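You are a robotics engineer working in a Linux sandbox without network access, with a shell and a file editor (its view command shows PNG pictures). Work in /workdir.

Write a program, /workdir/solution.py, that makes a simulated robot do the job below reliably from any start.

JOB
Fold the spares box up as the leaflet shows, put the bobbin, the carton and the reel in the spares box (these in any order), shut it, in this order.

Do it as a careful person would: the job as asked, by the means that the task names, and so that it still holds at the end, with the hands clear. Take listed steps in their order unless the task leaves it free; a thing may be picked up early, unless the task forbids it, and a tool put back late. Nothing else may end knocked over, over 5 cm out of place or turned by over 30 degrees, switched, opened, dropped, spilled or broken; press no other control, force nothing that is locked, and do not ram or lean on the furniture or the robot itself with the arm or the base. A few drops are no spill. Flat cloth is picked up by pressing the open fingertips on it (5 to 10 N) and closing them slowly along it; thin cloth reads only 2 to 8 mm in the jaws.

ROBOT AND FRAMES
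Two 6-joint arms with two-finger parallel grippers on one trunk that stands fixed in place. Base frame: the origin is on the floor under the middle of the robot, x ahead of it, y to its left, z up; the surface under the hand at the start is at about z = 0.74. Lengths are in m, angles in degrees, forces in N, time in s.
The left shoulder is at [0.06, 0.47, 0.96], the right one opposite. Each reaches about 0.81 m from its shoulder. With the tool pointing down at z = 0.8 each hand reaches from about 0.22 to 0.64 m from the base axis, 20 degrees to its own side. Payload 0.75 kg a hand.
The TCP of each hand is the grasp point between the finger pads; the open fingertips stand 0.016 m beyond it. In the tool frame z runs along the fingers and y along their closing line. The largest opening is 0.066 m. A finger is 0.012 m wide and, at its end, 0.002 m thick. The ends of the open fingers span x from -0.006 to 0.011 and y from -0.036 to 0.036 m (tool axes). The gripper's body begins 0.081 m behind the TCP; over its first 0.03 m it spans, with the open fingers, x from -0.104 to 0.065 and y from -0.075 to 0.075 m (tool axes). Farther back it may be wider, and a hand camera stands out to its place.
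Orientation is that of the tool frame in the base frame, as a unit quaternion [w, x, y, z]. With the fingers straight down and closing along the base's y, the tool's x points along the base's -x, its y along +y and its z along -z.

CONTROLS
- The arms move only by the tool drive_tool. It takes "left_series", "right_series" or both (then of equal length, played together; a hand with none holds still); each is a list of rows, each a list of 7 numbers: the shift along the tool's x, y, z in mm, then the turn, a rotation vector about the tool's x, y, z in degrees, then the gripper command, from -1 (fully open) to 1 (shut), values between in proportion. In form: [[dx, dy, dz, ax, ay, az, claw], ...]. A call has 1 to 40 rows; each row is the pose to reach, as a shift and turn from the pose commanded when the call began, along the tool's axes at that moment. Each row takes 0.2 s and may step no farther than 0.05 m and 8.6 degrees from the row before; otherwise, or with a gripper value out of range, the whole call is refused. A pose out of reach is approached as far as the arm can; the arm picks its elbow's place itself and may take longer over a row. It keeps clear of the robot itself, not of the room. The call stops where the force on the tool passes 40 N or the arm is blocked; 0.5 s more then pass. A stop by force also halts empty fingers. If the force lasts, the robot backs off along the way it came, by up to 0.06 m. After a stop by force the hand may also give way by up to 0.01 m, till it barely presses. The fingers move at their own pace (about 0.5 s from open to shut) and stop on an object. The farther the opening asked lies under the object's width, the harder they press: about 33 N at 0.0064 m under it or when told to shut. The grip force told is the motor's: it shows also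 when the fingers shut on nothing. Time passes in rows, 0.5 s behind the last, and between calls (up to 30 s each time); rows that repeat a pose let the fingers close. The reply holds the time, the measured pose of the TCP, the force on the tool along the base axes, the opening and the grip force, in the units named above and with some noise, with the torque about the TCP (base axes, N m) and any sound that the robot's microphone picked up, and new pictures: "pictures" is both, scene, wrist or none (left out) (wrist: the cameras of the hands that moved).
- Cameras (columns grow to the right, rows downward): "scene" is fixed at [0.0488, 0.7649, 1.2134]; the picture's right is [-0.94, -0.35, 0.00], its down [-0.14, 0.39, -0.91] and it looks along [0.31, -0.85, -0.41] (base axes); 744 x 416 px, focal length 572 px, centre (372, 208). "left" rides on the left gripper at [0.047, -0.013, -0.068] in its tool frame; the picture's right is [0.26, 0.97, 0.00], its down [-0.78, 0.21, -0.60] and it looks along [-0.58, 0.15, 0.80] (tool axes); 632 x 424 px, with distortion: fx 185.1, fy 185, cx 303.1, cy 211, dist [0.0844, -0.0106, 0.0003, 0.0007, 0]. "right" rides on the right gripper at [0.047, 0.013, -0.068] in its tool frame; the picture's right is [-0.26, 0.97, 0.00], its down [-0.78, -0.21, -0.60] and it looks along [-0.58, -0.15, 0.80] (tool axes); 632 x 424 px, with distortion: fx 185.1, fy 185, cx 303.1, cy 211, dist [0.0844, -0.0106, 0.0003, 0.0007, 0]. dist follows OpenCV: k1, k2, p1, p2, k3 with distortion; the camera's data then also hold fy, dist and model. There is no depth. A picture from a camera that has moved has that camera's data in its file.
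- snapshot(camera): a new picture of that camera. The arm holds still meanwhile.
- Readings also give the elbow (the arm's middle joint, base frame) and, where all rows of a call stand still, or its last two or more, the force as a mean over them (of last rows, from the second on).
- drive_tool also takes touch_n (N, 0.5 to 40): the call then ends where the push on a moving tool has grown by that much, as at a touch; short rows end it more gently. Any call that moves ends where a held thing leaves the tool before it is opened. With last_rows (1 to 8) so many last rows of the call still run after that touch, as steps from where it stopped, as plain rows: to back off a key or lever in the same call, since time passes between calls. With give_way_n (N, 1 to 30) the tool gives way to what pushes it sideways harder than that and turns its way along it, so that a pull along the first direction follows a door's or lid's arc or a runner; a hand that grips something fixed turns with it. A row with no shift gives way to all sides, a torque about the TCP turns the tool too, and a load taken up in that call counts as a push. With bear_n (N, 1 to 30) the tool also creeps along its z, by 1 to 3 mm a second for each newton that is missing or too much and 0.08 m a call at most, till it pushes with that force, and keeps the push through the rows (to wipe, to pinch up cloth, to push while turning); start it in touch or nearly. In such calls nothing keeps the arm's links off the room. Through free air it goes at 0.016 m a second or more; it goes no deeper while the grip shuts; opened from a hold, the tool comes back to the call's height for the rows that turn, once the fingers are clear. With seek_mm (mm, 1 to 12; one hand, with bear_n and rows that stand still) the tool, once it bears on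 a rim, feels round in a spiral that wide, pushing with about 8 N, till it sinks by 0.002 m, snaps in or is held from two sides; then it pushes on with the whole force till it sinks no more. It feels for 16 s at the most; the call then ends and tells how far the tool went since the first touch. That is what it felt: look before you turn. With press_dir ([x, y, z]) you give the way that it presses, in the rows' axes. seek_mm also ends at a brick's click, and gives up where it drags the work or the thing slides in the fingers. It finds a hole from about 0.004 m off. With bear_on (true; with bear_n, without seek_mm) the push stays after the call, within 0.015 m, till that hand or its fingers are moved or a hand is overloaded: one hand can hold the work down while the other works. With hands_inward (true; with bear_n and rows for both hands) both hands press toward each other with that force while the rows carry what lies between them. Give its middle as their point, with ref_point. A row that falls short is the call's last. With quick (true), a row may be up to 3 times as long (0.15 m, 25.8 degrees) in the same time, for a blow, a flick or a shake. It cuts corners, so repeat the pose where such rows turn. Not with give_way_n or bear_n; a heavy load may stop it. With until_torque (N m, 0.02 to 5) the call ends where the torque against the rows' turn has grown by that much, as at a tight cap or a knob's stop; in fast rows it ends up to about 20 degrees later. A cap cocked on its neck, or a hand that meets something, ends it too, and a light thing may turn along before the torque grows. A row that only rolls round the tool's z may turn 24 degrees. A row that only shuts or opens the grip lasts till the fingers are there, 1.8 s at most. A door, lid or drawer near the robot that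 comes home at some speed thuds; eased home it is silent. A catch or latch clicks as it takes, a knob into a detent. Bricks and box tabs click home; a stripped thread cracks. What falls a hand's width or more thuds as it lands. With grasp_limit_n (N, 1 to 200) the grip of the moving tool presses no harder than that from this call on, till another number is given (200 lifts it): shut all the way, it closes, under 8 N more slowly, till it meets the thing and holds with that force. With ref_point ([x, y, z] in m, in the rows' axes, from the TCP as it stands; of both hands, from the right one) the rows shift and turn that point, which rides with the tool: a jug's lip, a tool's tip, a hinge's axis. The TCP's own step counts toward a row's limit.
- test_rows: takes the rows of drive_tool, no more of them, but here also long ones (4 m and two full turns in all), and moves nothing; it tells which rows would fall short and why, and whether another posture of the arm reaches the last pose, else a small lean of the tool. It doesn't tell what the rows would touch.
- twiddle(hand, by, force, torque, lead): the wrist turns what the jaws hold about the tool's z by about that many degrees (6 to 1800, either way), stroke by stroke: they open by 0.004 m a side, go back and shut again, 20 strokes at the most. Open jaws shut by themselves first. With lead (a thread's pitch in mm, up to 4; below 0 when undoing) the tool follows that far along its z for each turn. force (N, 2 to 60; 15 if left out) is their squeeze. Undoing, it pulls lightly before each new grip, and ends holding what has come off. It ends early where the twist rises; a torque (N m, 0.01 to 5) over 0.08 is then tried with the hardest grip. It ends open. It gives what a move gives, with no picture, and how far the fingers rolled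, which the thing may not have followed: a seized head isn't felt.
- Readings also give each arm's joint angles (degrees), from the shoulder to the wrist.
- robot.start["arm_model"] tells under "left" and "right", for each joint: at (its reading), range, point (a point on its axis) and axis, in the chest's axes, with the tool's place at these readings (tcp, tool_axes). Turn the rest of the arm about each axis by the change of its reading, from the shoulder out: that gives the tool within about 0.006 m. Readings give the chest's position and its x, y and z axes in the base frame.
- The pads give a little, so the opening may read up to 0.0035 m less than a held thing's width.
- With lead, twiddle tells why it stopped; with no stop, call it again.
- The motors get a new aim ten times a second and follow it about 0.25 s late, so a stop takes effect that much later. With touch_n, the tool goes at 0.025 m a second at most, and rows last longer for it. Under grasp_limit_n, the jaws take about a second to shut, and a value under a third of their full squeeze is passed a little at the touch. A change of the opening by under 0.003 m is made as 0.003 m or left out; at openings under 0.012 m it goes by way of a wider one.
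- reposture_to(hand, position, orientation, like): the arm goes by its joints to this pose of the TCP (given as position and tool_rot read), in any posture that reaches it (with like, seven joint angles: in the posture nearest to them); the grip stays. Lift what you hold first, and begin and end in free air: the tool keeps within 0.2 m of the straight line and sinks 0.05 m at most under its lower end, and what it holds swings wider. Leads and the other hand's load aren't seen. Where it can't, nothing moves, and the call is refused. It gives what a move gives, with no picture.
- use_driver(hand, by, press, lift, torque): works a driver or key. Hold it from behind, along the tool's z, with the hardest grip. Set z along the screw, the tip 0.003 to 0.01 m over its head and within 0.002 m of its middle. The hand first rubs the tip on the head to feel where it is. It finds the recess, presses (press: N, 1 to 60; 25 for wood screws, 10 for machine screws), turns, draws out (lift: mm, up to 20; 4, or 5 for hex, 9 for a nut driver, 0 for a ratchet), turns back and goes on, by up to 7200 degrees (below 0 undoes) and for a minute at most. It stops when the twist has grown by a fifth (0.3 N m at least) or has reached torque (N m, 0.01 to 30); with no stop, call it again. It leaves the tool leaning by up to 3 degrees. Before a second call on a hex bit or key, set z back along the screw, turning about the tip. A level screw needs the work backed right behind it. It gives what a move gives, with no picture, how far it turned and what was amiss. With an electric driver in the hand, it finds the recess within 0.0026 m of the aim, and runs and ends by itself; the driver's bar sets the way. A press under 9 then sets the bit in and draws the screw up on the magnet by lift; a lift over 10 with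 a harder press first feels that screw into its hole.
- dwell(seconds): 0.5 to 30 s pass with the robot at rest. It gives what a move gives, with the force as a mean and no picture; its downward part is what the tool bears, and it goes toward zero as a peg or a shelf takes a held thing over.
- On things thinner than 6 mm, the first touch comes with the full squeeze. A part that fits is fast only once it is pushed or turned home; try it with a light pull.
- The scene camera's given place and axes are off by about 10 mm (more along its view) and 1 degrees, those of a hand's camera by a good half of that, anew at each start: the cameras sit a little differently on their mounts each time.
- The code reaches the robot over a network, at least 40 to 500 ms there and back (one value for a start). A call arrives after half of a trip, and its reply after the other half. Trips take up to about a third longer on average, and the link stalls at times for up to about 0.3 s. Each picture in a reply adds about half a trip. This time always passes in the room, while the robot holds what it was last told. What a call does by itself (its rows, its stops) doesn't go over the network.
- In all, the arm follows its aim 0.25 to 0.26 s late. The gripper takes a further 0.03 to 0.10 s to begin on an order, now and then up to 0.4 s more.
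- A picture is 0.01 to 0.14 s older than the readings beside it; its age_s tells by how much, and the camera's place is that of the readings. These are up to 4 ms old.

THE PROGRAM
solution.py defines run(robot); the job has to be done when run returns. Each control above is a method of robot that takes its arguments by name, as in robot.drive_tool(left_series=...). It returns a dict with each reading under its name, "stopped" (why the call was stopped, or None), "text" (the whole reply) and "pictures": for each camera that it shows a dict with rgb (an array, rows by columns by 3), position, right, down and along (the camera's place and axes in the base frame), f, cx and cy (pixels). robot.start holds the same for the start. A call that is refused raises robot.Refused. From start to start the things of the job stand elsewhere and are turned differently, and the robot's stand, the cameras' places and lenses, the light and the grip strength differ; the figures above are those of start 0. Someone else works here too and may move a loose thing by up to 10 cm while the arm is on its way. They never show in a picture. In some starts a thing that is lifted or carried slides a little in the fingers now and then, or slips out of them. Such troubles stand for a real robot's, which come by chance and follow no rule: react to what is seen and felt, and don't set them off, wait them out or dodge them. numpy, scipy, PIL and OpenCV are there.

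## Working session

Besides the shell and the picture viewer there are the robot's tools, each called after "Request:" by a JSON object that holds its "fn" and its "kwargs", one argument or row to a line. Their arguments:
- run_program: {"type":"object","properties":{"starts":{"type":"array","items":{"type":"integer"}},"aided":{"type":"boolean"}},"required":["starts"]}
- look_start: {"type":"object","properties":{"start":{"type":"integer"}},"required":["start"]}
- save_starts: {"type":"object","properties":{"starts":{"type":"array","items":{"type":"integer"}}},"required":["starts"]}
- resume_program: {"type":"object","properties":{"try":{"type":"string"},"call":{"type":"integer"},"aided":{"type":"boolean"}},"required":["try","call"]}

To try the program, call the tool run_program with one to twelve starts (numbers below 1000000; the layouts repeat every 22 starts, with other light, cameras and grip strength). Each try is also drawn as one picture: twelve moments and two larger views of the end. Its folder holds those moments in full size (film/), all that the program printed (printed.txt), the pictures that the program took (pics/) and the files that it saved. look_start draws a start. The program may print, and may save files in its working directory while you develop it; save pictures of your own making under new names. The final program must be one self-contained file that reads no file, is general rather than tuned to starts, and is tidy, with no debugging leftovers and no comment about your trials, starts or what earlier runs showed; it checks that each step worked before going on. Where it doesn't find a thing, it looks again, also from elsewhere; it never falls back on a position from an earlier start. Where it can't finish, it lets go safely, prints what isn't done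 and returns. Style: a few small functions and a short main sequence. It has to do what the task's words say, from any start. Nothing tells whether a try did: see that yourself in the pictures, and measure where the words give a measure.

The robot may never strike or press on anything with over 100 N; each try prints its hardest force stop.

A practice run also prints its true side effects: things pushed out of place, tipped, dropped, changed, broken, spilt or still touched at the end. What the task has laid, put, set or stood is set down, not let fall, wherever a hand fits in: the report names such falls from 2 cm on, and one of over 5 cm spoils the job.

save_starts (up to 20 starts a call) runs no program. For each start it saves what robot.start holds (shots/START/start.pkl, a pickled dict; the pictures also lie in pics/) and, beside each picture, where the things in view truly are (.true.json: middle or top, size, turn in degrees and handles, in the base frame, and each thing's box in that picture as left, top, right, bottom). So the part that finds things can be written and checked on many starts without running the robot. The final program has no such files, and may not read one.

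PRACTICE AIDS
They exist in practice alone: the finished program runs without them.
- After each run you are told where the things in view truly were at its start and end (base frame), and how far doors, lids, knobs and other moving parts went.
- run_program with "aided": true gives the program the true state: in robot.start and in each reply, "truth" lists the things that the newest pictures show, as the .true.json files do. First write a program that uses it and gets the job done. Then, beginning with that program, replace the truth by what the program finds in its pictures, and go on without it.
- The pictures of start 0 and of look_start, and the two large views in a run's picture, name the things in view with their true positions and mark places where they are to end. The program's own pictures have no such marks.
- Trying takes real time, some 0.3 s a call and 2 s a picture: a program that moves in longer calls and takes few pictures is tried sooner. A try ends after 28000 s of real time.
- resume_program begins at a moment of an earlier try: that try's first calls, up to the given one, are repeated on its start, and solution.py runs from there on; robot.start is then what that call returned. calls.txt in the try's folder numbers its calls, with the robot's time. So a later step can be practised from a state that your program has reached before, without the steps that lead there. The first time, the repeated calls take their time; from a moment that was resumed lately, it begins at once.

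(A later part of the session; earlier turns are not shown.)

```bash
cd /workdir && sed -E 's/work_front<//; s/ t[0-9]+ / /; s/stopped in row.*/STOP/; s/F\[[^]]*\]//g' runs/052_start30/log.txt | cut -c1-150 | tail -n +22
```

```text
253 lock_front l:e[6 0 1]w32.3 box[4 2 -1] IW=52 
254 lock_front l:e[2 0 2]w24.1 box[4 1 -1] IW=60 
255 lock_front l:e[1 1 -3]w0.0 box[4 3 -1] IW=28 LFE=84 LS=80 WT=54 FW=51 RFE=86 
258 fly<catch_front l:e[2 2 -6]w0.0 box[4 3 -1]  
259 fly<catch_front l:e[1 2 -2]w63.4 box[4 3 -1] IW=25 WT=46 FW=27 RFE=83 
260 catch_front l:e[2 -1 2]w53.6 box[4 3 -1] FW=18 
263 lock_front l:e[2 1 -1]w45.6 box[4 3 -1]  
264 lock_front l:e[1 2 -2]w41.5 box[4 3 -1] FW=22 
265 lock_front l:e[2 1 -2]w31.5 box[4 3 -1]  
266 lock_front l:e[1 0 0]w21.5 box[4 3 -1] LFE=89 
267 lock_front l:e[2 1 0]w0.0 box[4 3 -1] LFE=84 
270 fly<lock_front l:e[3 0 -1]w0.0 box[4 3 -1]  
271 fly<lock_front l:e[2 1 -3]w61.9 box[4 3 -1]  
272 lock_front l:e[60 1 46]w61.2 box[4 3 -1]  
    left hand out of reach, approached as far as the arm can: row 8 (row 8: the arm would meet the robot's body; short by 0.01 m and 0.0 degrees)
PRINT Went wrong: fold_front: a pose is out of reach
273 let_go l:e[25 -13 -41]w65.1 box[4 3 -1]  
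    left hand out of reach, approached as far as the arm can: row 1 (row 1: the arm would meet the robot's body; short by 0.008 m and 1.0 degrees)
274 anchor<let_go box[4 3 -1]  stopped (left hand): the arm was blocked (hand on the robot's body); the commanded pose is now the measured on
275 let_go r:e[1 1 -3]w17.8 box[4 3 -1] RS=82 
276 anchor<let_go box[4 3 -1]  
277 fly<park l:e[0 -2 0]w66.0 r:e[-3 -3 -12]w65.5 box[4 3 -1]  
  see [212] d[2 3 0] err[-1.9  0.2  0. ] IW:61/25 FW:52/23
280 fly<grip_walls l:e[-2 -2 -1]w44.1 r:e[-3 -2 -9]w44.5  
  see [232] d[-1 0 0] err[-2.6  0.4 -0. ] FW:52/23
283 grip_walls<fold_front l:e[-2 -2 -2]w1.8 r:e[-3 -2 -9]w1.9 RS=90 LS=90 
284 carry<fold_front l:e[-3 -2 -2]w1.8 r:e[-4 -2 -10]w1.9 box[1 -2 -1]  
285 release_walls<fold_front l:e[-2 0 -7]w32.5 box[1 -3 0] LS=80 
286 fold_front r:e[-4 -3 -9]w1.9 box[1 -3 0]  
287 fly<catch_front l:e[-1 -1 -7]w32.5 box[1 -3 0]  
288 fly<catch_front l:e[-1 1 -3]w61.5 box[1 -3 0]  
289 catch_front l:e[0 -2 4]w53.6 box[0 -3 0] FW=0 
292 lock_front l:e[2 -1 2]w46.0 box[1 -4 0] IW=54 WT=96 
293 lock_front l:e[6 -2 3]w40.9 box[0 -4 0] LFE=92 IW=64 RFE=88 
294 lock_front l:e[7 -2 3]w31.5 box[-1 -4 1] LFE=97 IW=69 
295 lock_front l:e[-2 0 -3]w22.3 box[-1 -4 1] LFE=84 FW=12 IW=33 WT=55 RFE=83 
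296 lock_front l:e[-1 0 -4]w18.0 box[-1 -4 1] FW=6 
297 lock_front l:e[-2 1 -4]w13.8 box[-1 -4 1]  
298 lock_front l:e[-2 0 -4]w10.6 box[-1 -4 1]  
299 lock_front l:e[-3 0 -4]w14.7 box[-1 -4 1] FW=14 
300 lock_front l:e[-3 1 -4]w9.5 box[-1 -4 1]  
301 lock_front l:e[-4 0 -1]w9.5 box[-1 -4 1]  
302 lock_front l:e[-1 0 -4]w15.4 box[-1 -4 1]  
303 lock_front l:e[-4 0 -5]w8.7 box[-1 -4 1]  
304 lock_front l:e[-3 0 -1]w8.7 box[-1 -4 1]  
305 lock_front l:e[-1 -1 -3]w14.7 box[-1 -4 1]  
306 lock_front l:e[-3 1 -3]w7.3 box[-1 -4 1] LFE=81 
307 lock_front l:e[-3 0 -1]w7.3 box[-1 -4 1]  
308 lock_front l:e[0 -2 -3]w29.8 box[-1 -3 1]  
309 fly<lock_front l:e[2 -2 1]w0.0 box[-1 -4 1]  
310 lock_front<lock_front l:e[-4 8 -17]w0.0 LFE=63 LS=86 
311 fly<catch_front l:e[1 2 -3]w0.0 LFE=66 LS=80 
312 fly<catch_front l:e[0 0 -2]w64.0  
313 catch_front l:e[-5 -4 3]w54.3 box[4 -4 -1] LFE=96 IW=44 WT=85 FW=27 RFE=89 
316 lock_front l:e[-6 -6 8]w46.9 box[8 -7 -2] IW=33 WT=95 
317 lock_front l:e[-4 -7 18]w43.3 box[9 -7 -2] IW=21 FW=23 WT=107 
318 lock_front l:e[-1 -10 27]w32.3 box[13 -10 -2] LFE=93 IW=30 WT=99 STOP
PRINT Went wrong: fold_front: STOP
319 let_go l:e[1 3 -4]w48.1 box[13 -10 -2] LFE=84 IW=34 RFE=85 WT=60 
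320 anchor<let_go box[13 -10 -2]  
321 let_go r:e[0 1 -3]w17.8 box[13 -10 -2] RS=82 
322 anchor<let_go box[13 -10 -2]  
323 fly<park r:e[-1 -2 -8]w17.8 box[13 -10 -2]  
324 fly<park l:e[-4 3 -10]w66.0 r:e[-3 -3 -11]w65.8 box[13 -10 -2]  
  see [221] d[10 -10 -2] err[-2.8  0.   0. ] IW:61/34 FW:52/21
327 fly<grip_walls l:e[-2 3 -10]w43.9 r:e[-1 -3 -11]w44.2 box[3 0 0]  
  see [225] d[0 0 0] err[-2.7  0.3  0. ] FW:52/21
330 grip_walls<fold_front l:e[-4 0 -10]w1.8 r:e[-4 0 -10]w1.8 box[3 0 0] LS=90 RS=90 
331 carry<fold_front l:e[-5 0 -11]w1.9 r:e[-4 0 -10]w1.8 box[2 -1 0] tilt1 FW=20 
332 release_walls<fold_front l:e[-3 3 -14]w32.4 box[2 -1 0] tilt1 LS=80 
333 fold_front r:e[-4 -1 -10]w1.8  
334 fly<catch_front l:e[-1 2 -14]w32.4  
335 fly<catch_front l:e[-2 5 -12]w64.3 FW=12 
336 catch_front l:e[-1 2 -6]w54.3  
339 lock_front l:e[-1 4 -10]w46.4 IW=26 WT=46 
340 lock_front l:e[-3 6 -11]w42.3  
341 lock_front l:e[1 5 -7]w32.3 FW=1 
342 lock_front l:e[6 5 -5]w22.3 FW=5 
343 lock_front l:e[6 4 -5]w18.1  
344 lock_front l:e[6 4 -5]w13.7 LFE=87 FW=8 
345 lock_front l:e[2 3 -4]w10.5 LFE=84 
346 lock_front l:e[-3 6 -12]w14.5 FW=13 
347 lock_front l:e[-4 6 -12]w9.2 LFE=75 
348 lock_front l:e[-4 4 -4]w9.2 FW=1 
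349 lock_front l:e[-1 3 -10]w15.1 FW=13 
350 lock_front l:e[-2 5 -11]w8.3  
351 lock_front l:e[-4 2 -4]w8.1 LFE=72 FW=0 
352 lock_front l:e[-2 4 -11]w15.1 FW=13 
353 lock_front l:e[-2 6 -11]w6.7  
354 lock_front l:e[-2 2 -3]w7.0 FW=3 LS=89 
355 lock_front l:e[-2 4 -10]w29.8 FW=13 LS=80 
356 fly<lock_front l:e[1 0 -3]w0.0  
357 lock_front<lock_front l:e[-5 15 -27]w0.0 LFE=46 
358 fly<catch_front l:e[1 4 -12]w0.0 LFE=66 
359 fly<catch_front l:e[-2 4 -11]w64.0  
360 catch_front l:e[-2 1 -7]w53.6 LFE=69 
363 lock_front l:e[-1 4 -10]w45.6 LFE=78 
364 lock_front l:e[-3 6 -12]w41.5  
365 lock_front l:e[0 5 -7]w31.6 FW=0 
366 lock_front l:e[4 5 -5]w22.2 LFE=84 FW=3 
367 lock_front l:e[5 4 -5]w18.1  
368 lock_front l:e[5 4 -5]w13.8  
369 lock_front l:e[5 4 -5]w10.5 FW=6 
370 lock_front l:e[-3 5 -12]w15.4 FW=13 
371 lock_front l:e[-4 5 -12]w8.9 LFE=76 
372 lock_front l:e[-5 4 -4]w8.9 LFE=72 FW=0 
373 lock_front l:e[-2 4 -11]w14.9 LFE=76 FW=13 
374 lock_front l:e[-4 6 -12]w7.6  
375 lock_front l:e[-5 5 -4]w7.8 LFE=70 FW=0 
376 lock_front l:e[-3 4 -11]w14.9 LFE=74 FW=13 
377 lock_front l:e[-2 5 -11]w5.8  
378 lock_front l:e[-2 2 -3]w6.5 FW=3 LS=91 
379 lock_front l:e[-2 2 -12]w30.1 FW=13 LS=80 
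380 fly<lock_front l:e[0 1 -7]w0.0  
381 lock_front<lock_front l:e[-5 13 -27]w0.0 LFE=49 
382 fly<catch_front l:e[1 4 -12]w0.0 LFE=66 
383 fly<catch_front l:e[-2 3 -10]w64.0  
384 catch_front l:e[-1 2 -7]w54.0 LFE=70 
387 lock_front l:e[-1 4 -11]w46.0 LFE=78 
388 lock_front l:e[-3 6 -12]w42.0  
389 lock_front l:e[1 5 -7]w31.9 FW=2 
390 lock_front l:e[6 4 -5]w21.9 LFE=88 FW=9 
391 lock_front l:e[6 4 -5]w17.5  
392 lock_front l:e[5 3 -5]w13.0 FW=13 
393 lock_front l:e[4 3 -5]w10.6  
394 lock_front l:e[-3 6 -13]w14.5 box[1 -2 2] LFE=84 
395 lock_front l:e[-2 5 -12]w9.3 box[1 -2 2]  
396 lock_front l:e[-3 5 -4]w9.5 box[1 -2 2] LFE=81 FW=1 
397 lock_front l:e[-2 3 -11]w14.5 box[1 -2 2] FW=13 
398 lock_front l:e[-4 5 -13]w7.0 box[1 -2 2] LFE=75 
399 lock_front l:e[-5 3 -4]w7.0 FW=1 
400 lock_front l:e[-2 4 -12]w15.0 FW=13 
401 lock_front l:e[-3 6 -12]w6.1  
402 lock_front l:e[-3 4 -4]w6.7 FW=1 LS=89 
403 lock_front l:e[-2 1 -12]w29.7 FW=13 LS=80 
404 fly<lock_front l:e[0 2 -9]w0.0  
405 lock_front<lock_front l:e[-5 14 -27]w0.0 LFE=48 
406 fly<park l:e[0 7 -13]w0.0 LFE=66 
407 fly<park l:e[-4 4 -13]w65.7  
408 release_walls<fold_front r:e[-3 -4 -14]w31.6 RS=82 
409 fly<park l:e[-4 4 -13]w65.7 r:e[-3 -2 -11]w66.0  
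  see [246] d[0 -1 1] err[-2.2  0.3  0.2] LFE:84/66 IW:61/25 FW:14/13
PRINT Went wrong: fold_front: the front wall stands at 14 degrees
412 let_go l:e[-1 2 -10]w65.7  
413 anchor<let_go  
414 let_go r:e[-1 -2 -9]w66.0  
415 anchor<let_go  
416 fly<park l:e[-5 3 -9]w65.7 r:e[-2 0 -7]w66.0  
  see [273] d[0 0 0] err[-2.4  0.4  0.2] LFE:84/66
419 fly<grip_walls l:e[-2 2 -9]w43.7 r:e[0 -2 -10]w44.4 box[2 0 0]  
  see [220] d[0 0 0] err[-2.7  0.4  0.2] LFE:84/66
422 grip_walls<fold_front l:e[-3 0 -8]w1.9 r:e[-5 0 -9]w1.8 RS=90 LS=89 FW=8 
423 carry<fold_front l:e[-3 0 -7]w1.9 r:e[-4 0 -10]w1.8  
424 release_walls<fold_front l:e[-1 3 -15]w32.1 LS=80 FW=13 
425 fold_front r:e[-3 -1 -9]w1.8  
426 fly<catch_front l:e[0 3 -15]w32.1  
427 fly<catch_front l:e[-2 3 -11]w62.1  
428 catch_front l:e[-2 5 -8]w54.0  
431 lock_front l:e[-2 5 -11]w46.0 LFE=75 
432 lock_front l:e[-2 7 -12]w41.8  
433 lock_front l:e[1 5 -7]w31.8 LFE=78 FW=0 
434 lock_front l:e[5 4 -5]w22.1 LFE=85 FW=5 
435 lock_front l:e[5 4 -5]w17.8  
436 lock_front l:e[6 4 -5]w13.5  
437 lock_front l:e[3 3 -5]w10.0  
438 lock_front l:e[-3 6 -13]w15.1 FW=13 
439 lock_front l:e[-4 6 -11]w8.3 LFE=77 
440 lock_front l:e[-5 4 -4]w7.9 LFE=72 FW=0 
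441 lock_front l:e[-2 3 -10]w14.9 LFE=77 FW=13 
442 lock_front l:e[-3 6 -11]w7.8  
443 lock_front l:e[-5 5 -4]w7.9 LFE=70 FW=0 
444 lock_front l:e[-2 4 -10]w15.0 box[3 -1 0] LFE=74 FW=13 
445 lock_front l:e[-3 6 -10]w6.7 box[3 -1 0]  
446 lock_front l:e[-2 2 -3]w6.9 box[3 -1 0] FW=4 LS=89 
447 lock_front l:e[-3 3 -11]w29.8 FW=13 LS=80 
448 fly<lock_front l:e[0 1 -5]w0.0 box[3 -1 0]  
449 lock_front<lock_front l:e[-4 14 -26]w0.0 box[3 -1 0] LFE=51 
450 fly<catch_front l:e[0 5 -12]w0.0 box[3 -1 0] LFE=66 
451 fly<catch_front l:e[-2 4 -11]w63.9 box[3 -1 0]  
452 catch_front l:e[-1 2 -8]w54.0 box[3 -1 0]  
455 lock_front l:e[-1 4 -10]w46.0 box[3 -1 0] LFE=77 
456 lock_front l:e[-2 6 -12]w41.8 box[3 -1 0]  
457 lock_front l:e[1 5 -7]w31.9 box[3 -1 0] FW=1 
458 lock_front l:e[4 5 -5]w22.3 box[3 -1 0] LFE=85 FW=4 
459 lock_front l:e[5 4 -5]w18.6 box[3 -1 0]  
460 lock_front l:e[6 4 -5]w13.3 box[3 -1 0] LFE=88 FW=8 
461 lock_front l:e[5 4 -5]w10.9  
462 lock_front l:e[-3 7 -13]w14.9 LFE=84 FW=13 
463 lock_front l:e[-5 6 -13]w9.7 LFE=76 
464 lock_front l:e[-5 5 -4]w9.9 FW=0 
465 lock_front l:e[-2 5 -11]w14.9 box[3 -1 0] FW=13 
466 lock_front l:e[-3 6 -12]w7.8 box[3 -1 0]  
467 lock_front l:e[-4 4 -4]w7.6 box[3 -1 0] LFE=72 FW=0 
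468 lock_front l:e[-1 3 -11]w14.9 box[3 -1 0] LFE=78 FW=13 
469 lock_front l:e[-2 6 -12]w5.8 box[3 -1 0] LFE=75 
470 lock_front l:e[-2 3 -4]w6.5 box[3 -1 0] FW=2 LS=92 
471 lock_front l:e[-1 2 -11]w29.7 box[3 -1 0] FW=13 LS=80 
472 fly<lock_front l:e[0 1 -7]w0.0 box[3 -1 0]  
473 lock_front<lock_front l:e[-5 14 -27]w0.0 box[3 -1 0] LFE=50 
474 fly<catch_front l:e[0 5 -12]w0.0 box[3 -1 0] LFE=66 
475 fly<catch_front l:e[-2 4 -10]w64.0 box[3 -1 0]  
476 catch_front l:e[-2 3 -7]w54.1 box[3 -1 0]  
479 lock_front l:e[-2 4 -10]w46.0 box[3 -1 0] LFE=74 
480 lock_front l:e[-2 5 -12]w42.1 box[3 -1 0]  
481 lock_front l:e[1 5 -7]w32.1 box[3 -1 0] FW=1 
482 lock_front l:e[5 4 -5]w22.3 box[3 -1 0] LFE=85 FW=4 
483 lock_front l:e[5 3 -5]w18.0 box[3 -1 0]  
484 lock_front l:e[5 3 -5]w13.7 box[3 -1 0]  
485 lock_front l:e[5 3 -5]w10.3 box[3 -1 0] FW=8 
486 lock_front l:e[-3 6 -11]w15.3 box[3 -1 0] FW=13 
487 lock_front l:e[-4 7 -12]w8.5 box[3 -1 0] LFE=78 
488 lock_front l:e[-6 5 -4]w8.4 box[3 -1 0] LFE=72 FW=0 
489 lock_front l:e[-2 4 -12]w15.4 box[3 -1 0] LFE=75 FW=13 
490 lock_front l:e[-4 5 -12]w8.9 box[3 -1 0] LFE=78 
491 lock_front l:e[-4 4 -4]w8.9 box[3 -1 0] LFE=74 FW=0 
492 lock_front l:e[-1 3 -11]w14.9 box[3 -1 0] LFE=78 FW=13 
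493 lock_front l:e[-3 5 -12]w6.1 box[3 -1 0] LFE=74 LS=77 
494 lock_front l:e[-4 3 -3]w6.9 box[3 -1 0] FW=3 LS=90 
495 lock_front l:e[-1 2 -12]w30.1 box[3 -1 0] FW=13 LS=80 
496 fly<lock_front l:e[0 1 -7]w0.0 box[3 -1 0]  
497 lock_front<lock_front l:e[-4 13 -26]w0.0 box[3 -1 0] LFE=52 
498 fly<park l:e[1 4 -12]w0.0 box[3 -1 0] LFE=66 
499 fly<park l:e[-1 2 -11]w66.0 box[3 -1 0]  
500 release_walls<fold_front r:e[-3 -2 -15]w31.6 box[3 -1 0] RS=82 
501 fly<park l:e[-1 3 -10]w66.0 r:e[-4 -3 -10]w65.5 box[3 -1 0]  
  see [265] d[1 -1 0] err[-1.8  0.4 -0.2] LFE:84/66 IW:61/25 FW:10/13
PRINT Went wrong: fold_front: the front wall stands at 10 degrees
504 let_go l:e[-1 3 -9]w66.0  
505 anchor<let_go  
506 anchor<let_go  
507 fly<park l:e[-3 3 -10]w66.0 r:e[-1 -1 -4]w65.5  
  see [255] d[0 0 0] err[-2.   0.3 -0.2] LFE:84/66
510 fly<grip_walls l:e[-3 1 -8]w43.9 r:e[-2 -2 -10]w43.9  
  see [227] d[-1 0 0] err[-2.8  0.7 -0.3] LFE:84/66
513 grip_walls<fold_front l:e[-4 -1 -8]w1.9 r:e[-5 0 -10]w1.8 RS=91 LS=89 FW=8 
514 carry<fold_front l:e[-3 -1 -8]w1.9 r:e[-4 0 -10]w1.8  
515 release_walls<fold_front l:e[-1 1 -14]w32.1 box[3 -2 0] LS=80 FW=13 
516 fold_front r:e[-4 -1 -9]w1.8 box[3 -2 0]  
517 fly<catch_front l:e[-1 1 -13]w32.1 box[3 -2 0]  
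518 fly<catch_front l:e[-2 4 -11]w62.1 box[3 -2 0]  
519 catch_front l:e[-2 2 -7]w54.1 box[3 -2 0]  
522 lock_front l:e[-3 4 -10]w46.0 box[3 -2 0] LFE=74 
523 lock_front l:e[-2 6 -12]w42.0 box[3 -2 0]  
524 lock_front l:e[1 5 -7]w31.9 box[3 -2 0] FW=1 
525 lock_front l:e[6 5 -5]w22.1 box[3 -2 0] LFE=84 FW=4 
526 lock_front l:e[6 4 -5]w17.4 box[3 -2 0]  
527 lock_front l:e[5 4 -5]w13.9 box[3 -2 0]  
528 lock_front l:e[4 3 -5]w10.3  
529 lock_front l:e[-3 6 -13]w15.4 FW=13 
530 lock_front l:e[-4 6 -12]w8.9 LFE=72 
531 lock_front l:e[-5 5 -4]w8.9 LFE=69 FW=0 
532 lock_front l:e[-3 5 -11]w14.9 box[3 -2 0] LFE=72 FW=12 
533 lock_front l:e[-3 6 -11]w7.6 box[3 -2 0]  
534 lock_front l:e[-4 5 -4]w8.3 box[3 -2 0] LFE=69 FW=0 LS=84 
535 lock_front l:e[-1 3 -11]w15.1 box[3 -2 0] LFE=74 FW=13 LS=79 
536 lock_front l:e[-3 6 -10]w6.9 box[3 -2 0]  
537 lock_front l:e[-2 3 -3]w7.2 box[3 -2 0] FW=3 LS=87 
538 lock_front l:e[-2 3 -10]w30.1 box[3 -2 0] FW=13 LS=80 
539 fly<lock_front l:e[0 1 -7]w0.0 box[3 -2 0]  
540 lock_front<lock_front l:e[-6 14 -27]w0.0 box[3 -2 0] LFE=45 
541 fly<catch_front l:e[1 5 -10]w0.0 box[3 -2 0] LFE=66 
542 fly<catch_front l:e[-2 4 -11]w64.0 box[3 -2 0]  
543 catch_front l:e[-2 2 -7]w54.1 box[3 -2 0]  
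546 lock_front l:e[-1 3 -10]w46.0 box[3 -2 0] LFE=76 
547 lock_front l:e[-2 5 -11]w42.1 box[3 -2 0]  
548 lock_front l:e[0 5 -7]w31.9 box[3 -2 0] FW=0 
549 lock_front l:e[5 4 -5]w22.5 box[3 -2 0] LFE=83 
550 lock_front l:e[5 4 -5]w18.6 box[3 -2 0] FW=3 
551 lock_front l:e[6 4 -5]w13.2 box[3 -2 0] LFE=86 
552 lock_front l:e[4 3 -5]w10.9 box[3 -2 0]  
553 lock_front l:e[-3 6 -13]w14.9 box[3 -2 0] FW=13 
554 lock_front l:e[-3 7 -12]w9.9 box[3 -2 0] LFE=76 
555 lock_front l:e[-5 5 -4]w9.9 box[3 -2 0] LFE=72 FW=0 
556 lock_front l:e[-2 4 -10]w14.9 box[3 -2 0] LFE=75 FW=13 
557 lock_front l:e[-3 5 -11]w7.9 box[3 -2 0]  
558 lock_front l:e[-4 5 -4]w8.1 box[3 -2 0] LFE=70 FW=0 
559 lock_front l:e[-2 4 -12]w15.1 box[3 -2 0] LFE=74 FW=13 
560 lock_front l:e[-2 6 -11]w6.7 box[3 -2 0]  
561 lock_front l:e[-2 3 -4]w7.2 box[3 -2 0] FW=2 LS=88 
562 lock_front l:e[-2 3 -10]w29.8 box[3 -2 0] FW=13 LS=80 
563 fly<lock_front l:e[0 1 -6]w0.0 box[3 -2 0]  
564 lock_front<lock_front l:e[-4 14 -27]w0.0 box[3 -2 0] LFE=47 
565 fly<catch_front l:e[1 5 -11]w0.0 box[3 -2 0] LFE=66 
566 fly<catch_front l:e[-2 2 -10]w64.0 box[3 -2 0]  
567 catch_front l:e[-1 4 -7]w53.9 box[3 -2 0]  
570 lock_front l:e[-1 4 -10]w45.9 box[3 -2 0] LFE=75 
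571 lock_front l:e[-3 6 -11]w41.8 box[3 -2 0]  
572 lock_front l:e[0 5 -7]w32.1 box[3 -2 0] FW=1 
573 lock_front l:e[4 4 -5]w22.5 box[3 -2 0] LFE=82 
574 lock_front l:e[5 4 -5]w18.3 box[3 -2 0]  
575 lock_front l:e[5 4 -5]w13.8 box[3 -2 0]  
576 lock_front l:e[4 4 -5]w10.5 box[3 -2 0]  
577 lock_front l:e[-3 7 -12]w14.5 box[3 -2 0] FW=13 
578 lock_front l:e[-4 6 -12]w9.2 box[3 -2 0] LFE=74 
579 lock_front l:e[-4 4 -4]w8.9 box[3 -2 0] FW=0 
580 lock_front l:e[-2 4 -11]w14.9 box[3 -2 0] FW=13 
581 lock_front l:e[-4 5 -12]w7.8 box[3 -2 0] LFE=71 
582 lock_front l:e[-5 3 -4]w7.9 box[3 -2 0] FW=0 
583 lock_front l:e[-1 4 -11]w15.0 box[3 -2 0] LFE=75 FW=13 
584 lock_front l:e[-3 4 -10]w6.6 box[3 -2 0]  
585 lock_front l:e[-2 2 -3]w7.0 box[3 -2 0] FW=7 LS=89 
586 lock_front l:e[-2 3 -11]w30.4 box[3 -2 0] FW=13 LS=80 
587 fly<lock_front l:e[1 0 -4]w0.0 box[3 -2 0]  
588 lock_front<lock_front l:e[-4 14 -26]w0.0 box[3 -2 0] LFE=49 
589 fly<park l:e[1 5 -12]w0.0 box[3 -2 0] LFE=66 
590 fly<park l:e[-4 2 -9]w65.7 box[3 -2 0]  
591 release_walls<fold_front r:e[-2 -1 -15]w31.6 box[3 -2 0] RS=82 
592 fly<park l:e[-4 2 -9]w65.7 r:e[-3 -3 -11]w66.0 box[3 -2 0]  
  see [251] d[1 -1 0] err[-1.9  0.5  0.2] LFE:84/66 IW:61/25 FW:12/13
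PRINT Went wrong: fold_front: the front wall stands at 12 degrees
595 anchor<let_go  
596 let_go r:e[0 -1 -9]w66.0  
597 anchor<let_go  
598 fly<park l:e[-1 2 -5]w65.7 r:e[0 0 -7]w66.0  
  see [269] d[0 0 0] err[-1.9  0.4  0.2] LFE:84/66
601 fly<grip_walls l:e[-1 2 -9]w43.7 r:e[-1 -1 -9]w44.2  
  see [216] d[-1 0 0] err[-2.5  0.6  0.2] LFE:84/66
604 grip_walls<fold_front l:e[-5 -1 -8]w1.9 r:e[-5 0 -10]w1.8 LS=89 RS=90 FW=8 
605 carry<fold_front l:e[-4 -1 -8]w1.9 r:e[-4 -1 -11]w1.8 box[3 -1 0]  
606 release_walls<fold_front l:e[-2 2 -14]w31.5 box[3 -1 0] LS=80 FW=13 
607 fold_front r:e[-3 -1 -10]w1.8 box[3 -1 0]  
608 fly<catch_front l:e[-1 3 -13]w31.5 box[3 -1 0]  
609 fly<catch_front l:e[-1 4 -10]w61.5 box[3 -1 0]  
610 catch_front l:e[-2 2 -7]w53.6 box[3 -1 0]  
613 lock_front l:e[-2 4 -11]w46.5 box[3 -1 0] LFE=74 
614 lock_front l:e[-2 5 -12]w41.5 box[3 -1 0]  
615 lock_front l:e[1 4 -7]w31.5 box[4 -1 0] FW=1 
616 lock_front l:e[6 4 -5]w21.9 box[3 -1 0] LFE=85 
617 lock_front l:e[6 4 -5]w17.7 box[4 -1 0] FW=5 
618 lock_front l:e[5 3 -5]w13.3 box[3 -1 0]  
619 lock_front l:e[4 3 -5]w10.3 box[3 -1 0]  
620 lock_front l:e[-2 5 -11]w15.4 box[3 -1 0] FW=13 
621 lock_front l:e[-4 6 -12]w8.9 box[3 -1 0] LFE=75 
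622 lock_front l:e[-5 6 -4]w8.9 box[3 -1 0] LFE=69 FW=0 
623 lock_front l:e[-3 5 -11]w14.7 box[3 -1 0] LFE=73 FW=12 
624 lock_front l:e[-3 5 -11]w7.5 box[4 -1 0]  
625 lock_front l:e[-3 4 -4]w7.6 box[4 -1 0] FW=0 
626 lock_front l:e[-3 4 -10]w14.5 box[4 -1 0] FW=12 
627 lock_front l:e[-3 5 -10]w7.0 box[-1 0 2] LFE=84 LS=75 
628 lock_front l:e[-4 4 -4]w7.2 box[0 0 2] LFE=81 FW=2 
629 lock_front l:e[-2 2 -11]w30.1 box[0 0 2] FW=13 
630 fly<lock_front l:e[0 1 -7]w0.0 box[0 0 2]  
631 lock_front<lock_front l:e[-4 13 -26]w0.0 box[0 0 2] LFE=59 
632 fly<catch_front l:e[1 3 -11]w0.0 box[0 0 2] LFE=66 
633 fly<catch_front l:e[-3 4 -10]w64.2  
634 catch_front l:e[-2 2 -7]w53.7 LFE=72 
637 lock_front l:e[-2 4 -11]w45.7 LFE=80 
638 lock_front l:e[-3 6 -12]w41.7  
639 lock_front l:e[0 6 -7]w31.9 FW=3 
640 lock_front l:e[5 5 -5]w22.3 LFE=88 FW=10 
641 lock_front l:e[6 4 -5]w18.6 FW=13 
642 lock_front l:e[5 3 -5]w13.3 box[1 0 1]  
643 lock_front l:e[4 3 -5]w10.9 box[0 0 2]  
644 lock_front l:e[-2 5 -11]w15.0 box[0 0 2] LFE=84 
645 lock_front l:e[-3 6 -11]w9.9 box[0 0 2]  
646 lock_front l:e[-4 4 -4]w9.9 box[0 0 2] FW=0 
647 lock_front l:e[-1 5 -11]w14.9 box[0 0 2] FW=13 
648 lock_front l:e[-4 6 -12]w7.8 box[1 0 2] LFE=79 
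649 lock_front l:e[-4 4 -4]w7.9 box[1 0 2] FW=0 
650 lock_front l:e[-2 4 -11]w14.9 box[1 1 2] FW=13 
651 lock_front l:e[-3 6 -11]w5.8 box[1 1 2] LFE=76 
652 lock_front l:e[-4 3 -4]w6.3 box[1 1 2] FW=1 LS=81 
653 lock_front l:e[-2 3 -12]w29.5 FW=13 
654 fly<lock_front l:e[0 1 -7]w0.0  
655 lock_front<lock_front l:e[-5 14 -26]w0.0 LFE=52 
656 fly<catch_front l:e[2 4 -11]w0.0 LFE=66 
657 fly<catch_front l:e[-3 3 -11]w63.6  
658 catch_front l:e[-2 1 -7]w54.1 LFE=70 
661 lock_front l:e[-1 3 -11]w46.2 LFE=78 
662 lock_front l:e[-3 5 -12]w42.1  
663 lock_front l:e[0 5 -7]w32.1 FW=2 
664 lock_front l:e[5 4 -5]w22.3 LFE=85 FW=6 
665 lock_front l:e[5 4 -5]w18.4  
666 lock_front l:e[6 3 -5]w14.3 LFE=88 FW=9 LS=78 
667 lock_front l:e[6 3 -5]w10.6  
668 lock_front l:e[-3 6 -13]w14.7 LFE=84 FW=13 
669 lock_front l:e[-4 6 -12]w9.5 LFE=79 
670 lock_front l:e[-4 3 -4]w9.6 FW=0 
671 lock_front l:e[-3 4 -11]w14.5 FW=13 
672 lock_front l:e[-4 6 -11]w7.3 LFE=75 
673 lock_front l:e[-4 3 -4]w7.3 FW=0 
674 lock_front l:e[0 2 -10]w15.3 LFE=79 FW=13 
675 lock_front l:e[-3 5 -11]w6.6 LFE=75 
676 lock_front l:e[-4 3 -4]w6.7 FW=0 
677 lock_front l:e[-2 3 -11]w30.4 FW=13 
678 fly<lock_front l:e[1 0 -6]w0.0  
679 lock_front<lock_front l:e[-5 13 -26]w0.0 LFE=52 
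680 fly<park l:e[1 4 -12]w0.0 box[3 0 1] LFE=66 
681 fly<park l:e[-4 3 -11]w65.5 box[3 0 1]  
682 release_walls<fold_front r:e[-3 -1 -15]w31.6 box[3 0 1] RS=82 
683 fly<park l:e[-4 4 -10]w65.5 r:e[-2 -2 -12]w66.0 box[3 0 1]  
  see [270] d[0 1 1] err[-2.2  0.2  0. ] LFE:84/66 FW:14/13 IW:61/25
PRINT Went wrong: fold_front: the front wall stands at 14 degrees
686 let_go l:e[-1 2 -8]w65.5  
687 anchor<let_go  
688 let_go r:e[-1 -1 -9]w66.0  
689 anchor<let_go  
690 fly<park l:e[-4 1 -7]w65.5 r:e[0 0 -7]w66.0  
  see [240] d[0 0 0] err[-2.3  0.5 -0. ] LFE:84/66
693 fly<grip_walls l:e[-3 3 -9]w43.9 r:e[-1 -2 -10]w43.9  
  see [221] d[-1 0 0] err[-3.1  0.5  0. ] LFE:84/66
696 grip_walls<fold_front l:e[-5 -1 -8]w1.9 r:e[-4 -1 -9]w1.8 LS=89 RS=90 FW=8 
697 carry<fold_front l:e[-4 -1 -8]w1.9 r:e[-4 -1 -11]w1.8 box[2 -1 0] tilt1  
698 release_walls<fold_front l:e[-2 2 -14]w31.9 LS=80 FW=13 
699 fold_front r:e[-4 -1 -9]w1.8  
700 fly<catch_front l:e[-1 1 -14]w31.9  
701 fly<catch_front l:e[-1 4 -11]w61.9  
702 catch_front l:e[-3 1 -8]w53.9  
705 lock_front l:e[-2 4 -10]w45.9 LFE=76 
706 lock_front l:e[-2 6 -12]w41.8  
707 lock_front l:e[1 5 -7]w31.8 FW=2 
708 lock_front l:e[6 5 -5]w21.9 LFE=86 FW=5 
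709 lock_front l:e[7 4 -5]w17.4  
710 lock_front l:e[5 4 -5]w13.7  
711 lock_front l:e[4 3 -4]w10.2  
712 lock_front l:e[-3 5 -13]w15.1 FW=13 
713 lock_front l:e[-3 6 -12]w8.5 LFE=76 
714 lock_front l:e[-3 3 -4]w8.5 FW=0 
715 lock_front l:e[-3 5 -11]w14.5 FW=13 
716 lock_front l:e[-3 6 -11]w7.0 LFE=73 
717 lock_front l:e[-4 4 -4]w7.6 FW=0 LS=83 
718 lock_front l:e[-3 4 -10]w14.5 FW=13 LS=79 
719 lock_front l:e[-5 6 -8]w6.6 box[-3 -1 2] LFE=81 LS=75 
720 lock_front l:e[-6 6 -4]w6.7 box[-3 -1 2] LFE=75 FW=1 
721 lock_front l:e[-2 3 -11]w30.0 box[-2 -1 1] FW=13 
722 fly<lock_front l:e[1 0 -5]w0.0 box[-2 -1 1]  
723 lock_front<lock_front l:e[-4 14 -27]w0.0 box[-2 -1 1] LFE=59 
724 fly<catch_front l:e[0 5 -11]w0.0 LFE=66 
725 fly<catch_front l:e[-2 4 -10]w63.9  
726 catch_front l:e[-2 1 -7]w53.9 LFE=75 
729 lock_front l:e[-1 3 -9]w45.7 LFE=86 
730 lock_front l:e[-2 6 -12]w41.8  
731 lock_front l:e[1 5 -7]w31.8 FW=9 
732 lock_front l:e[6 4 -5]w21.6 LFE=93 FW=13 
733 lock_front l:e[5 3 -5]w17.5 LFE=89 
734 lock_front l:e[4 3 -4]w13.9  
735 lock_front l:e[3 3 -4]w10.3 LFE=86 
736 lock_front l:e[-3 6 -13]w15.4 box[-2 -1 2]  
737 lock_front l:e[-4 6 -12]w8.9 LFE=81 
738 lock_front l:e[-4 4 -4]w8.9 LFE=78 FW=1 
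739 lock_front l:e[-1 3 -10]w14.9 FW=13 
740 lock_front l:e[-3 6 -11]w7.8  
741 lock_front l:e[-4 4 -4]w7.9 FW=1 
742 lock_front l:e[-2 4 -10]w15.0 FW=13 
743 lock_front l:e[-4 5 -11]w6.3 LFE=74 
744 lock_front l:e[-4 3 -4]w6.7 FW=1 LS=89 
745 lock_front l:e[-1 3 -9]w30.4 FW=12 LS=80 
746 fly<lock_front l:e[1 1 -4]w0.0  
747 lock_front<lock_front l:e[-5 13 -25]w0.0 LFE=52 
748 fly<catch_front l:e[1 3 -11]w0.0 LFE=66 
749 fly<catch_front l:e[-2 3 -11]w64.3  
750 catch_front l:e[-1 1 -6]w54.1 LFE=72 
753 lock_front l:e[-1 3 -9]w46.0 LFE=82 
754 lock_front l:e[-2 6 -11]w42.1  
755 lock_front l:e[2 5 -7]w32.1 FW=6 
756 lock_front l:e[7 4 -5]w22.1 LFE=90 FW=12 
757 lock_front l:e[6 4 -5]w17.5  
758 lock_front l:e[6 3 -5]w13.9  
759 lock_front l:e[4 3 -4]w10.5 LFE=87 
760 lock_front l:e[-3 6 -12]w15.4 LFE=84 
761 lock_front l:e[-4 5 -12]w8.9 LFE=81 
762 lock_front l:e[-4 3 -4]w9.0 FW=1 
763 lock_front l:e[-2 4 -10]w15.0 FW=12 
764 lock_front l:e[-4 6 -12]w8.1 LFE=76 
765 lock_front l:e[-4 3 -4]w8.3 box[-1 -2 1] FW=0 
766 lock_front l:e[-1 3 -9]w15.3 box[-1 -3 1] LFE=79 FW=12 
767 lock_front l:e[-3 6 -12]w6.6 box[-1 -3 1] LFE=73 
768 lock_front l:e[1 3 -4]w6.7 box[-3 -2 2] LFE=85 FW=8 
769 lock_front l:e[-1 2 -10]w29.8 box[-4 -2 2] FW=13 
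770 fly<lock_front l:e[1 0 -7]w0.0 box[-3 -2 2]  
771 lock_front<lock_front l:e[-4 3 -13]w0.0 LFE=77 FW=5 LS=91 
772 fly<park l:e[-2 3 -12]w0.0 FW=13 LS=80 
773 fly<park l:e[-2 -1 -11]w65.7  
774 release_walls<fold_front r:e[-2 -3 -15]w31.6 RS=82 
775 fly<park l:e[-2 0 -11]w65.7 r:e[-3 -3 -12]w65.8  
  see [281] d[-3 0 0] err[-2.1  0.4  0. ] LFE:84/75 FW:12/13 IW:61/26
PRINT Went wrong: fold_front: the front wall stands at 12 degrees
778 let_go l:e[-1 0 -9]w65.7  
779 anchor<let_go  
780 let_go r:e[0 -2 -10]w65.8  
781 anchor<let_go  
782 fly<park l:e[-1 1 -7]w65.7 r:e[-4 -2 -9]w65.8  
  see [239] d[0 0 0] err[-1.8  0.3  0. ] LFE:84/75
785 fly<grip_walls l:e[-1 1 -8]w43.7 r:e[-3 -1 -9]w43.9  
  see [232] d[-1 0 0] err[-2.7  0.5 -0. ] LFE:84/75
788 grip_walls<fold_front l:e[-3 -1 -8]w1.9 r:e[-5 -1 -10]w1.8 RS=90 LS=89 
789 carry<fold_front l:e[-3 0 -8]w1.9 r:e[-4 0 -10]w1.8 box[3 -1 0]  
790 release_walls<fold_front l:e[-1 3 -15]w32.4 box[4 -2 0] tilt1 LS=80 
791 fold_front r:e[-2 -2 -10]w1.8 box[4 -3 0]  
792 fly<catch_front l:e[0 3 -15]w32.4 box[4 -3 0]  
793 fly<catch_front l:e[-2 4 -11]w64.3 box[4 -3 0]  
794 catch_front l:e[-1 3 -8]w54.3 box[4 -3 0]  
797 lock_front l:e[-2 4 -10]w46.4 box[4 -3 0]  
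798 lock_front l:e[-2 6 -11]w42.3 box[4 -3 0]  
799 lock_front l:e[1 5 -7]w32.3 box[4 -3 0] FW=2 
800 lock_front l:e[5 4 -5]w22.3 box[4 -3 0] LFE=85 FW=5 
801 lock_front l:e[6 4 -5]w18.1 box[4 -3 0]  
802 lock_front l:e[6 4 -5]w13.7 box[4 -3 0]  
803 lock_front l:e[5 3 -5]w10.2 box[3 -3 0] FW=8 
804 lock_front l:e[-3 5 -11]w15.1 box[3 -3 1] FW=12 
805 lock_front l:e[-4 7 -12]w8.4 box[3 -3 1] LFE=75 
806 lock_front l:e[-5 6 -4]w8.5 box[3 -3 1] LFE=70 FW=0 
807 lock_front l:e[-3 5 -12]w15.4 box[3 -3 1] LFE=73 FW=12 
808 lock_front l:e[-3 5 -12]w9.0 box[4 -3 1] LFE=76 
809 lock_front l:e[-4 4 -4]w8.9 box[4 -3 1] LFE=72 FW=0 
810 lock_front l:e[-1 5 -10]w15.0 box[4 -3 1] LFE=76 FW=12 
811 lock_front l:e[-2 6 -11]w6.3 box[4 -3 1]  
812 lock_front l:e[-2 2 -3]w6.7 box[4 -3 1] FW=4 LS=90 
813 lock_front l:e[-1 2 -11]w30.1 box[4 -3 1] FW=12 LS=80 
814 fly<lock_front l:e[-1 2 -8]w0.0 box[4 -3 1]  
815 lock_front<lock_front l:e[-5 14 -27]w0.0 box[4 -3 1] LFE=47 
816 fly<catch_front l:e[1 3 -11]w0.0 box[4 -3 1] LFE=66 
817 fly<catch_front l:e[-3 4 -10]w64.0 box[4 -3 1]  
818 catch_front l:e[-1 3 -6]w54.1 box[4 -3 1]  
821 lock_front l:e[-2 5 -9]w46.0 box[4 -3 1] LFE=72 
822 lock_front l:e[-2 7 -12]w42.1 box[4 -3 1]  
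823 lock_front l:e[1 6 -7]w32.1 box[4 -3 1] FW=1 
824 lock_front l:e[3 4 -5]w22.1 box[4 -3 1] LFE=82 FW=4 
825 lock_front l:e[3 4 -5]w17.8 box[4 -3 1]  
826 lock_front l:e[4 4 -5]w13.7 box[4 -3 1]  
827 lock_front l:e[4 3 -5]w10.3 box[4 -3 1] LFE=85 
828 lock_front l:e[-3 6 -11]w15.3 box[4 -3 1] FW=13 
829 lock_front l:e[-5 7 -11]w8.5 box[4 -3 1] LFE=72 
830 lock_front l:e[-5 4 -4]w8.5 box[4 -3 1] FW=0 
831 lock_front l:e[-2 4 -12]w15.4 box[4 -3 1] FW=13 
832 lock_front l:e[-3 6 -12]w8.9 box[4 -3 1] LFE=76 
833 lock_front l:e[-4 4 -4]w8.9 box[4 -3 1] LFE=73 FW=0 
834 lock_front l:e[-2 3 -12]w14.9 box[4 -3 1] FW=13 
835 lock_front l:e[-3 4 -11]w6.5 box[4 -3 1] LS=77 
836 lock_front l:e[-3 2 -3]w7.0 box[4 -3 1] FW=3 LS=90 
837 lock_front l:e[-2 2 -11]w30.4 box[5 -3 1] FW=12 LS=80 
838 fly<lock_front l:e[0 1 -7]w0.0 box[5 -3 1]  
839 lock_front<lock_front l:e[-4 15 -27]w0.0 box[5 -3 1] LFE=47 
840 fly<catch_front l:e[0 6 -10]w0.0 box[5 -3 1] LFE=66 
841 fly<catch_front l:e[-2 4 -10]w64.3 box[5 -3 1]  
842 catch_front l:e[-2 1 -7]w53.6 box[5 -3 1]  
845 lock_front l:e[-1 4 -10]w45.6 box[5 -3 1] LFE=74 
846 lock_front l:e[-3 5 -11]w41.5 box[5 -3 1]  
847 lock_front l:e[0 4 -7]w31.5 box[5 -3 1] FW=1 
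848 lock_front l:e[3 3 -5]w21.5 box[5 -3 1] LFE=82 FW=5 
849 lock_front l:e[4 3 -5]w18.3 box[5 -3 1]  
850 lock_front l:e[4 2 -5]w14.3 box[5 -3 1]  
851 lock_front l:e[3 2 -5]w10.8 box[5 -3 1]  
852 lock_front l:e[-3 4 -12]w14.9 box[5 -3 1] FW=13 
853 lock_front l:e[-4 6 -12]w9.5 box[5 -3 1] LFE=76 
854 lock_front l:e[-4 4 -4]w9.6 box[5 -3 1] FW=0 
855 lock_front l:e[-2 3 -10]w14.5 box[5 -3 1] FW=13 
856 lock_front l:e[-4 6 -11]w7.2 box[5 -3 1] LFE=72 
857 lock_front l:e[-4 4 -4]w7.6 box[5 -3 1] FW=0 LS=83 
858 lock_front l:e[-2 3 -11]w14.5 box[5 -3 1] LFE=75 FW=13 LS=79 
859 lock_front l:e[-2 5 -11]w7.3 box[5 -3 1]  
860 lock_front l:e[1 3 -4]w6.6 box[3 -2 1] LFE=84 FW=5 
861 lock_front l:e[0 2 -12]w30.0 box[2 -2 2] FW=13 
862 fly<lock_front l:e[-1 1 -7]w0.0 box[2 -2 2]  
863 lock_front<lock_front l:e[-4 3 -14]w0.0 box[5 0 0] LFE=77 FW=0 LS=92 
864 fly<park l:e[-1 3 -12]w0.0 box[5 0 0] FW=13 LS=80 
865 fly<park l:e[-3 1 -12]w66.0 box[5 0 0]  
866 release_walls<fold_front r:e[-1 -3 -13]w32.3 box[5 0 0] RS=82 
867 fly<park l:e[-4 2 -11]w66.0 r:e[-4 -3 -11]w66.0 box[5 0 0]  
  see [281] d[2 0 0] err[-2.2  0.8  0.1] IW:61/25 FW:12/13
PRINT Went wrong: fold_front: the front wall stands at 12 degrees
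870 let_go l:e[-2 2 -10]w66.0  
871 anchor<let_go  
872 let_go r:e[-2 -2 -9]w66.0  
873 anchor<let_go  
874 fly<park l:e[-4 3 -7]w66.0 r:e[0 0 -7]w66.0  
PRINT Not done: folding the box, putting the items in, seeing that all items are still in, shutting the box (fold_front: the front wall stands at 12 d
```

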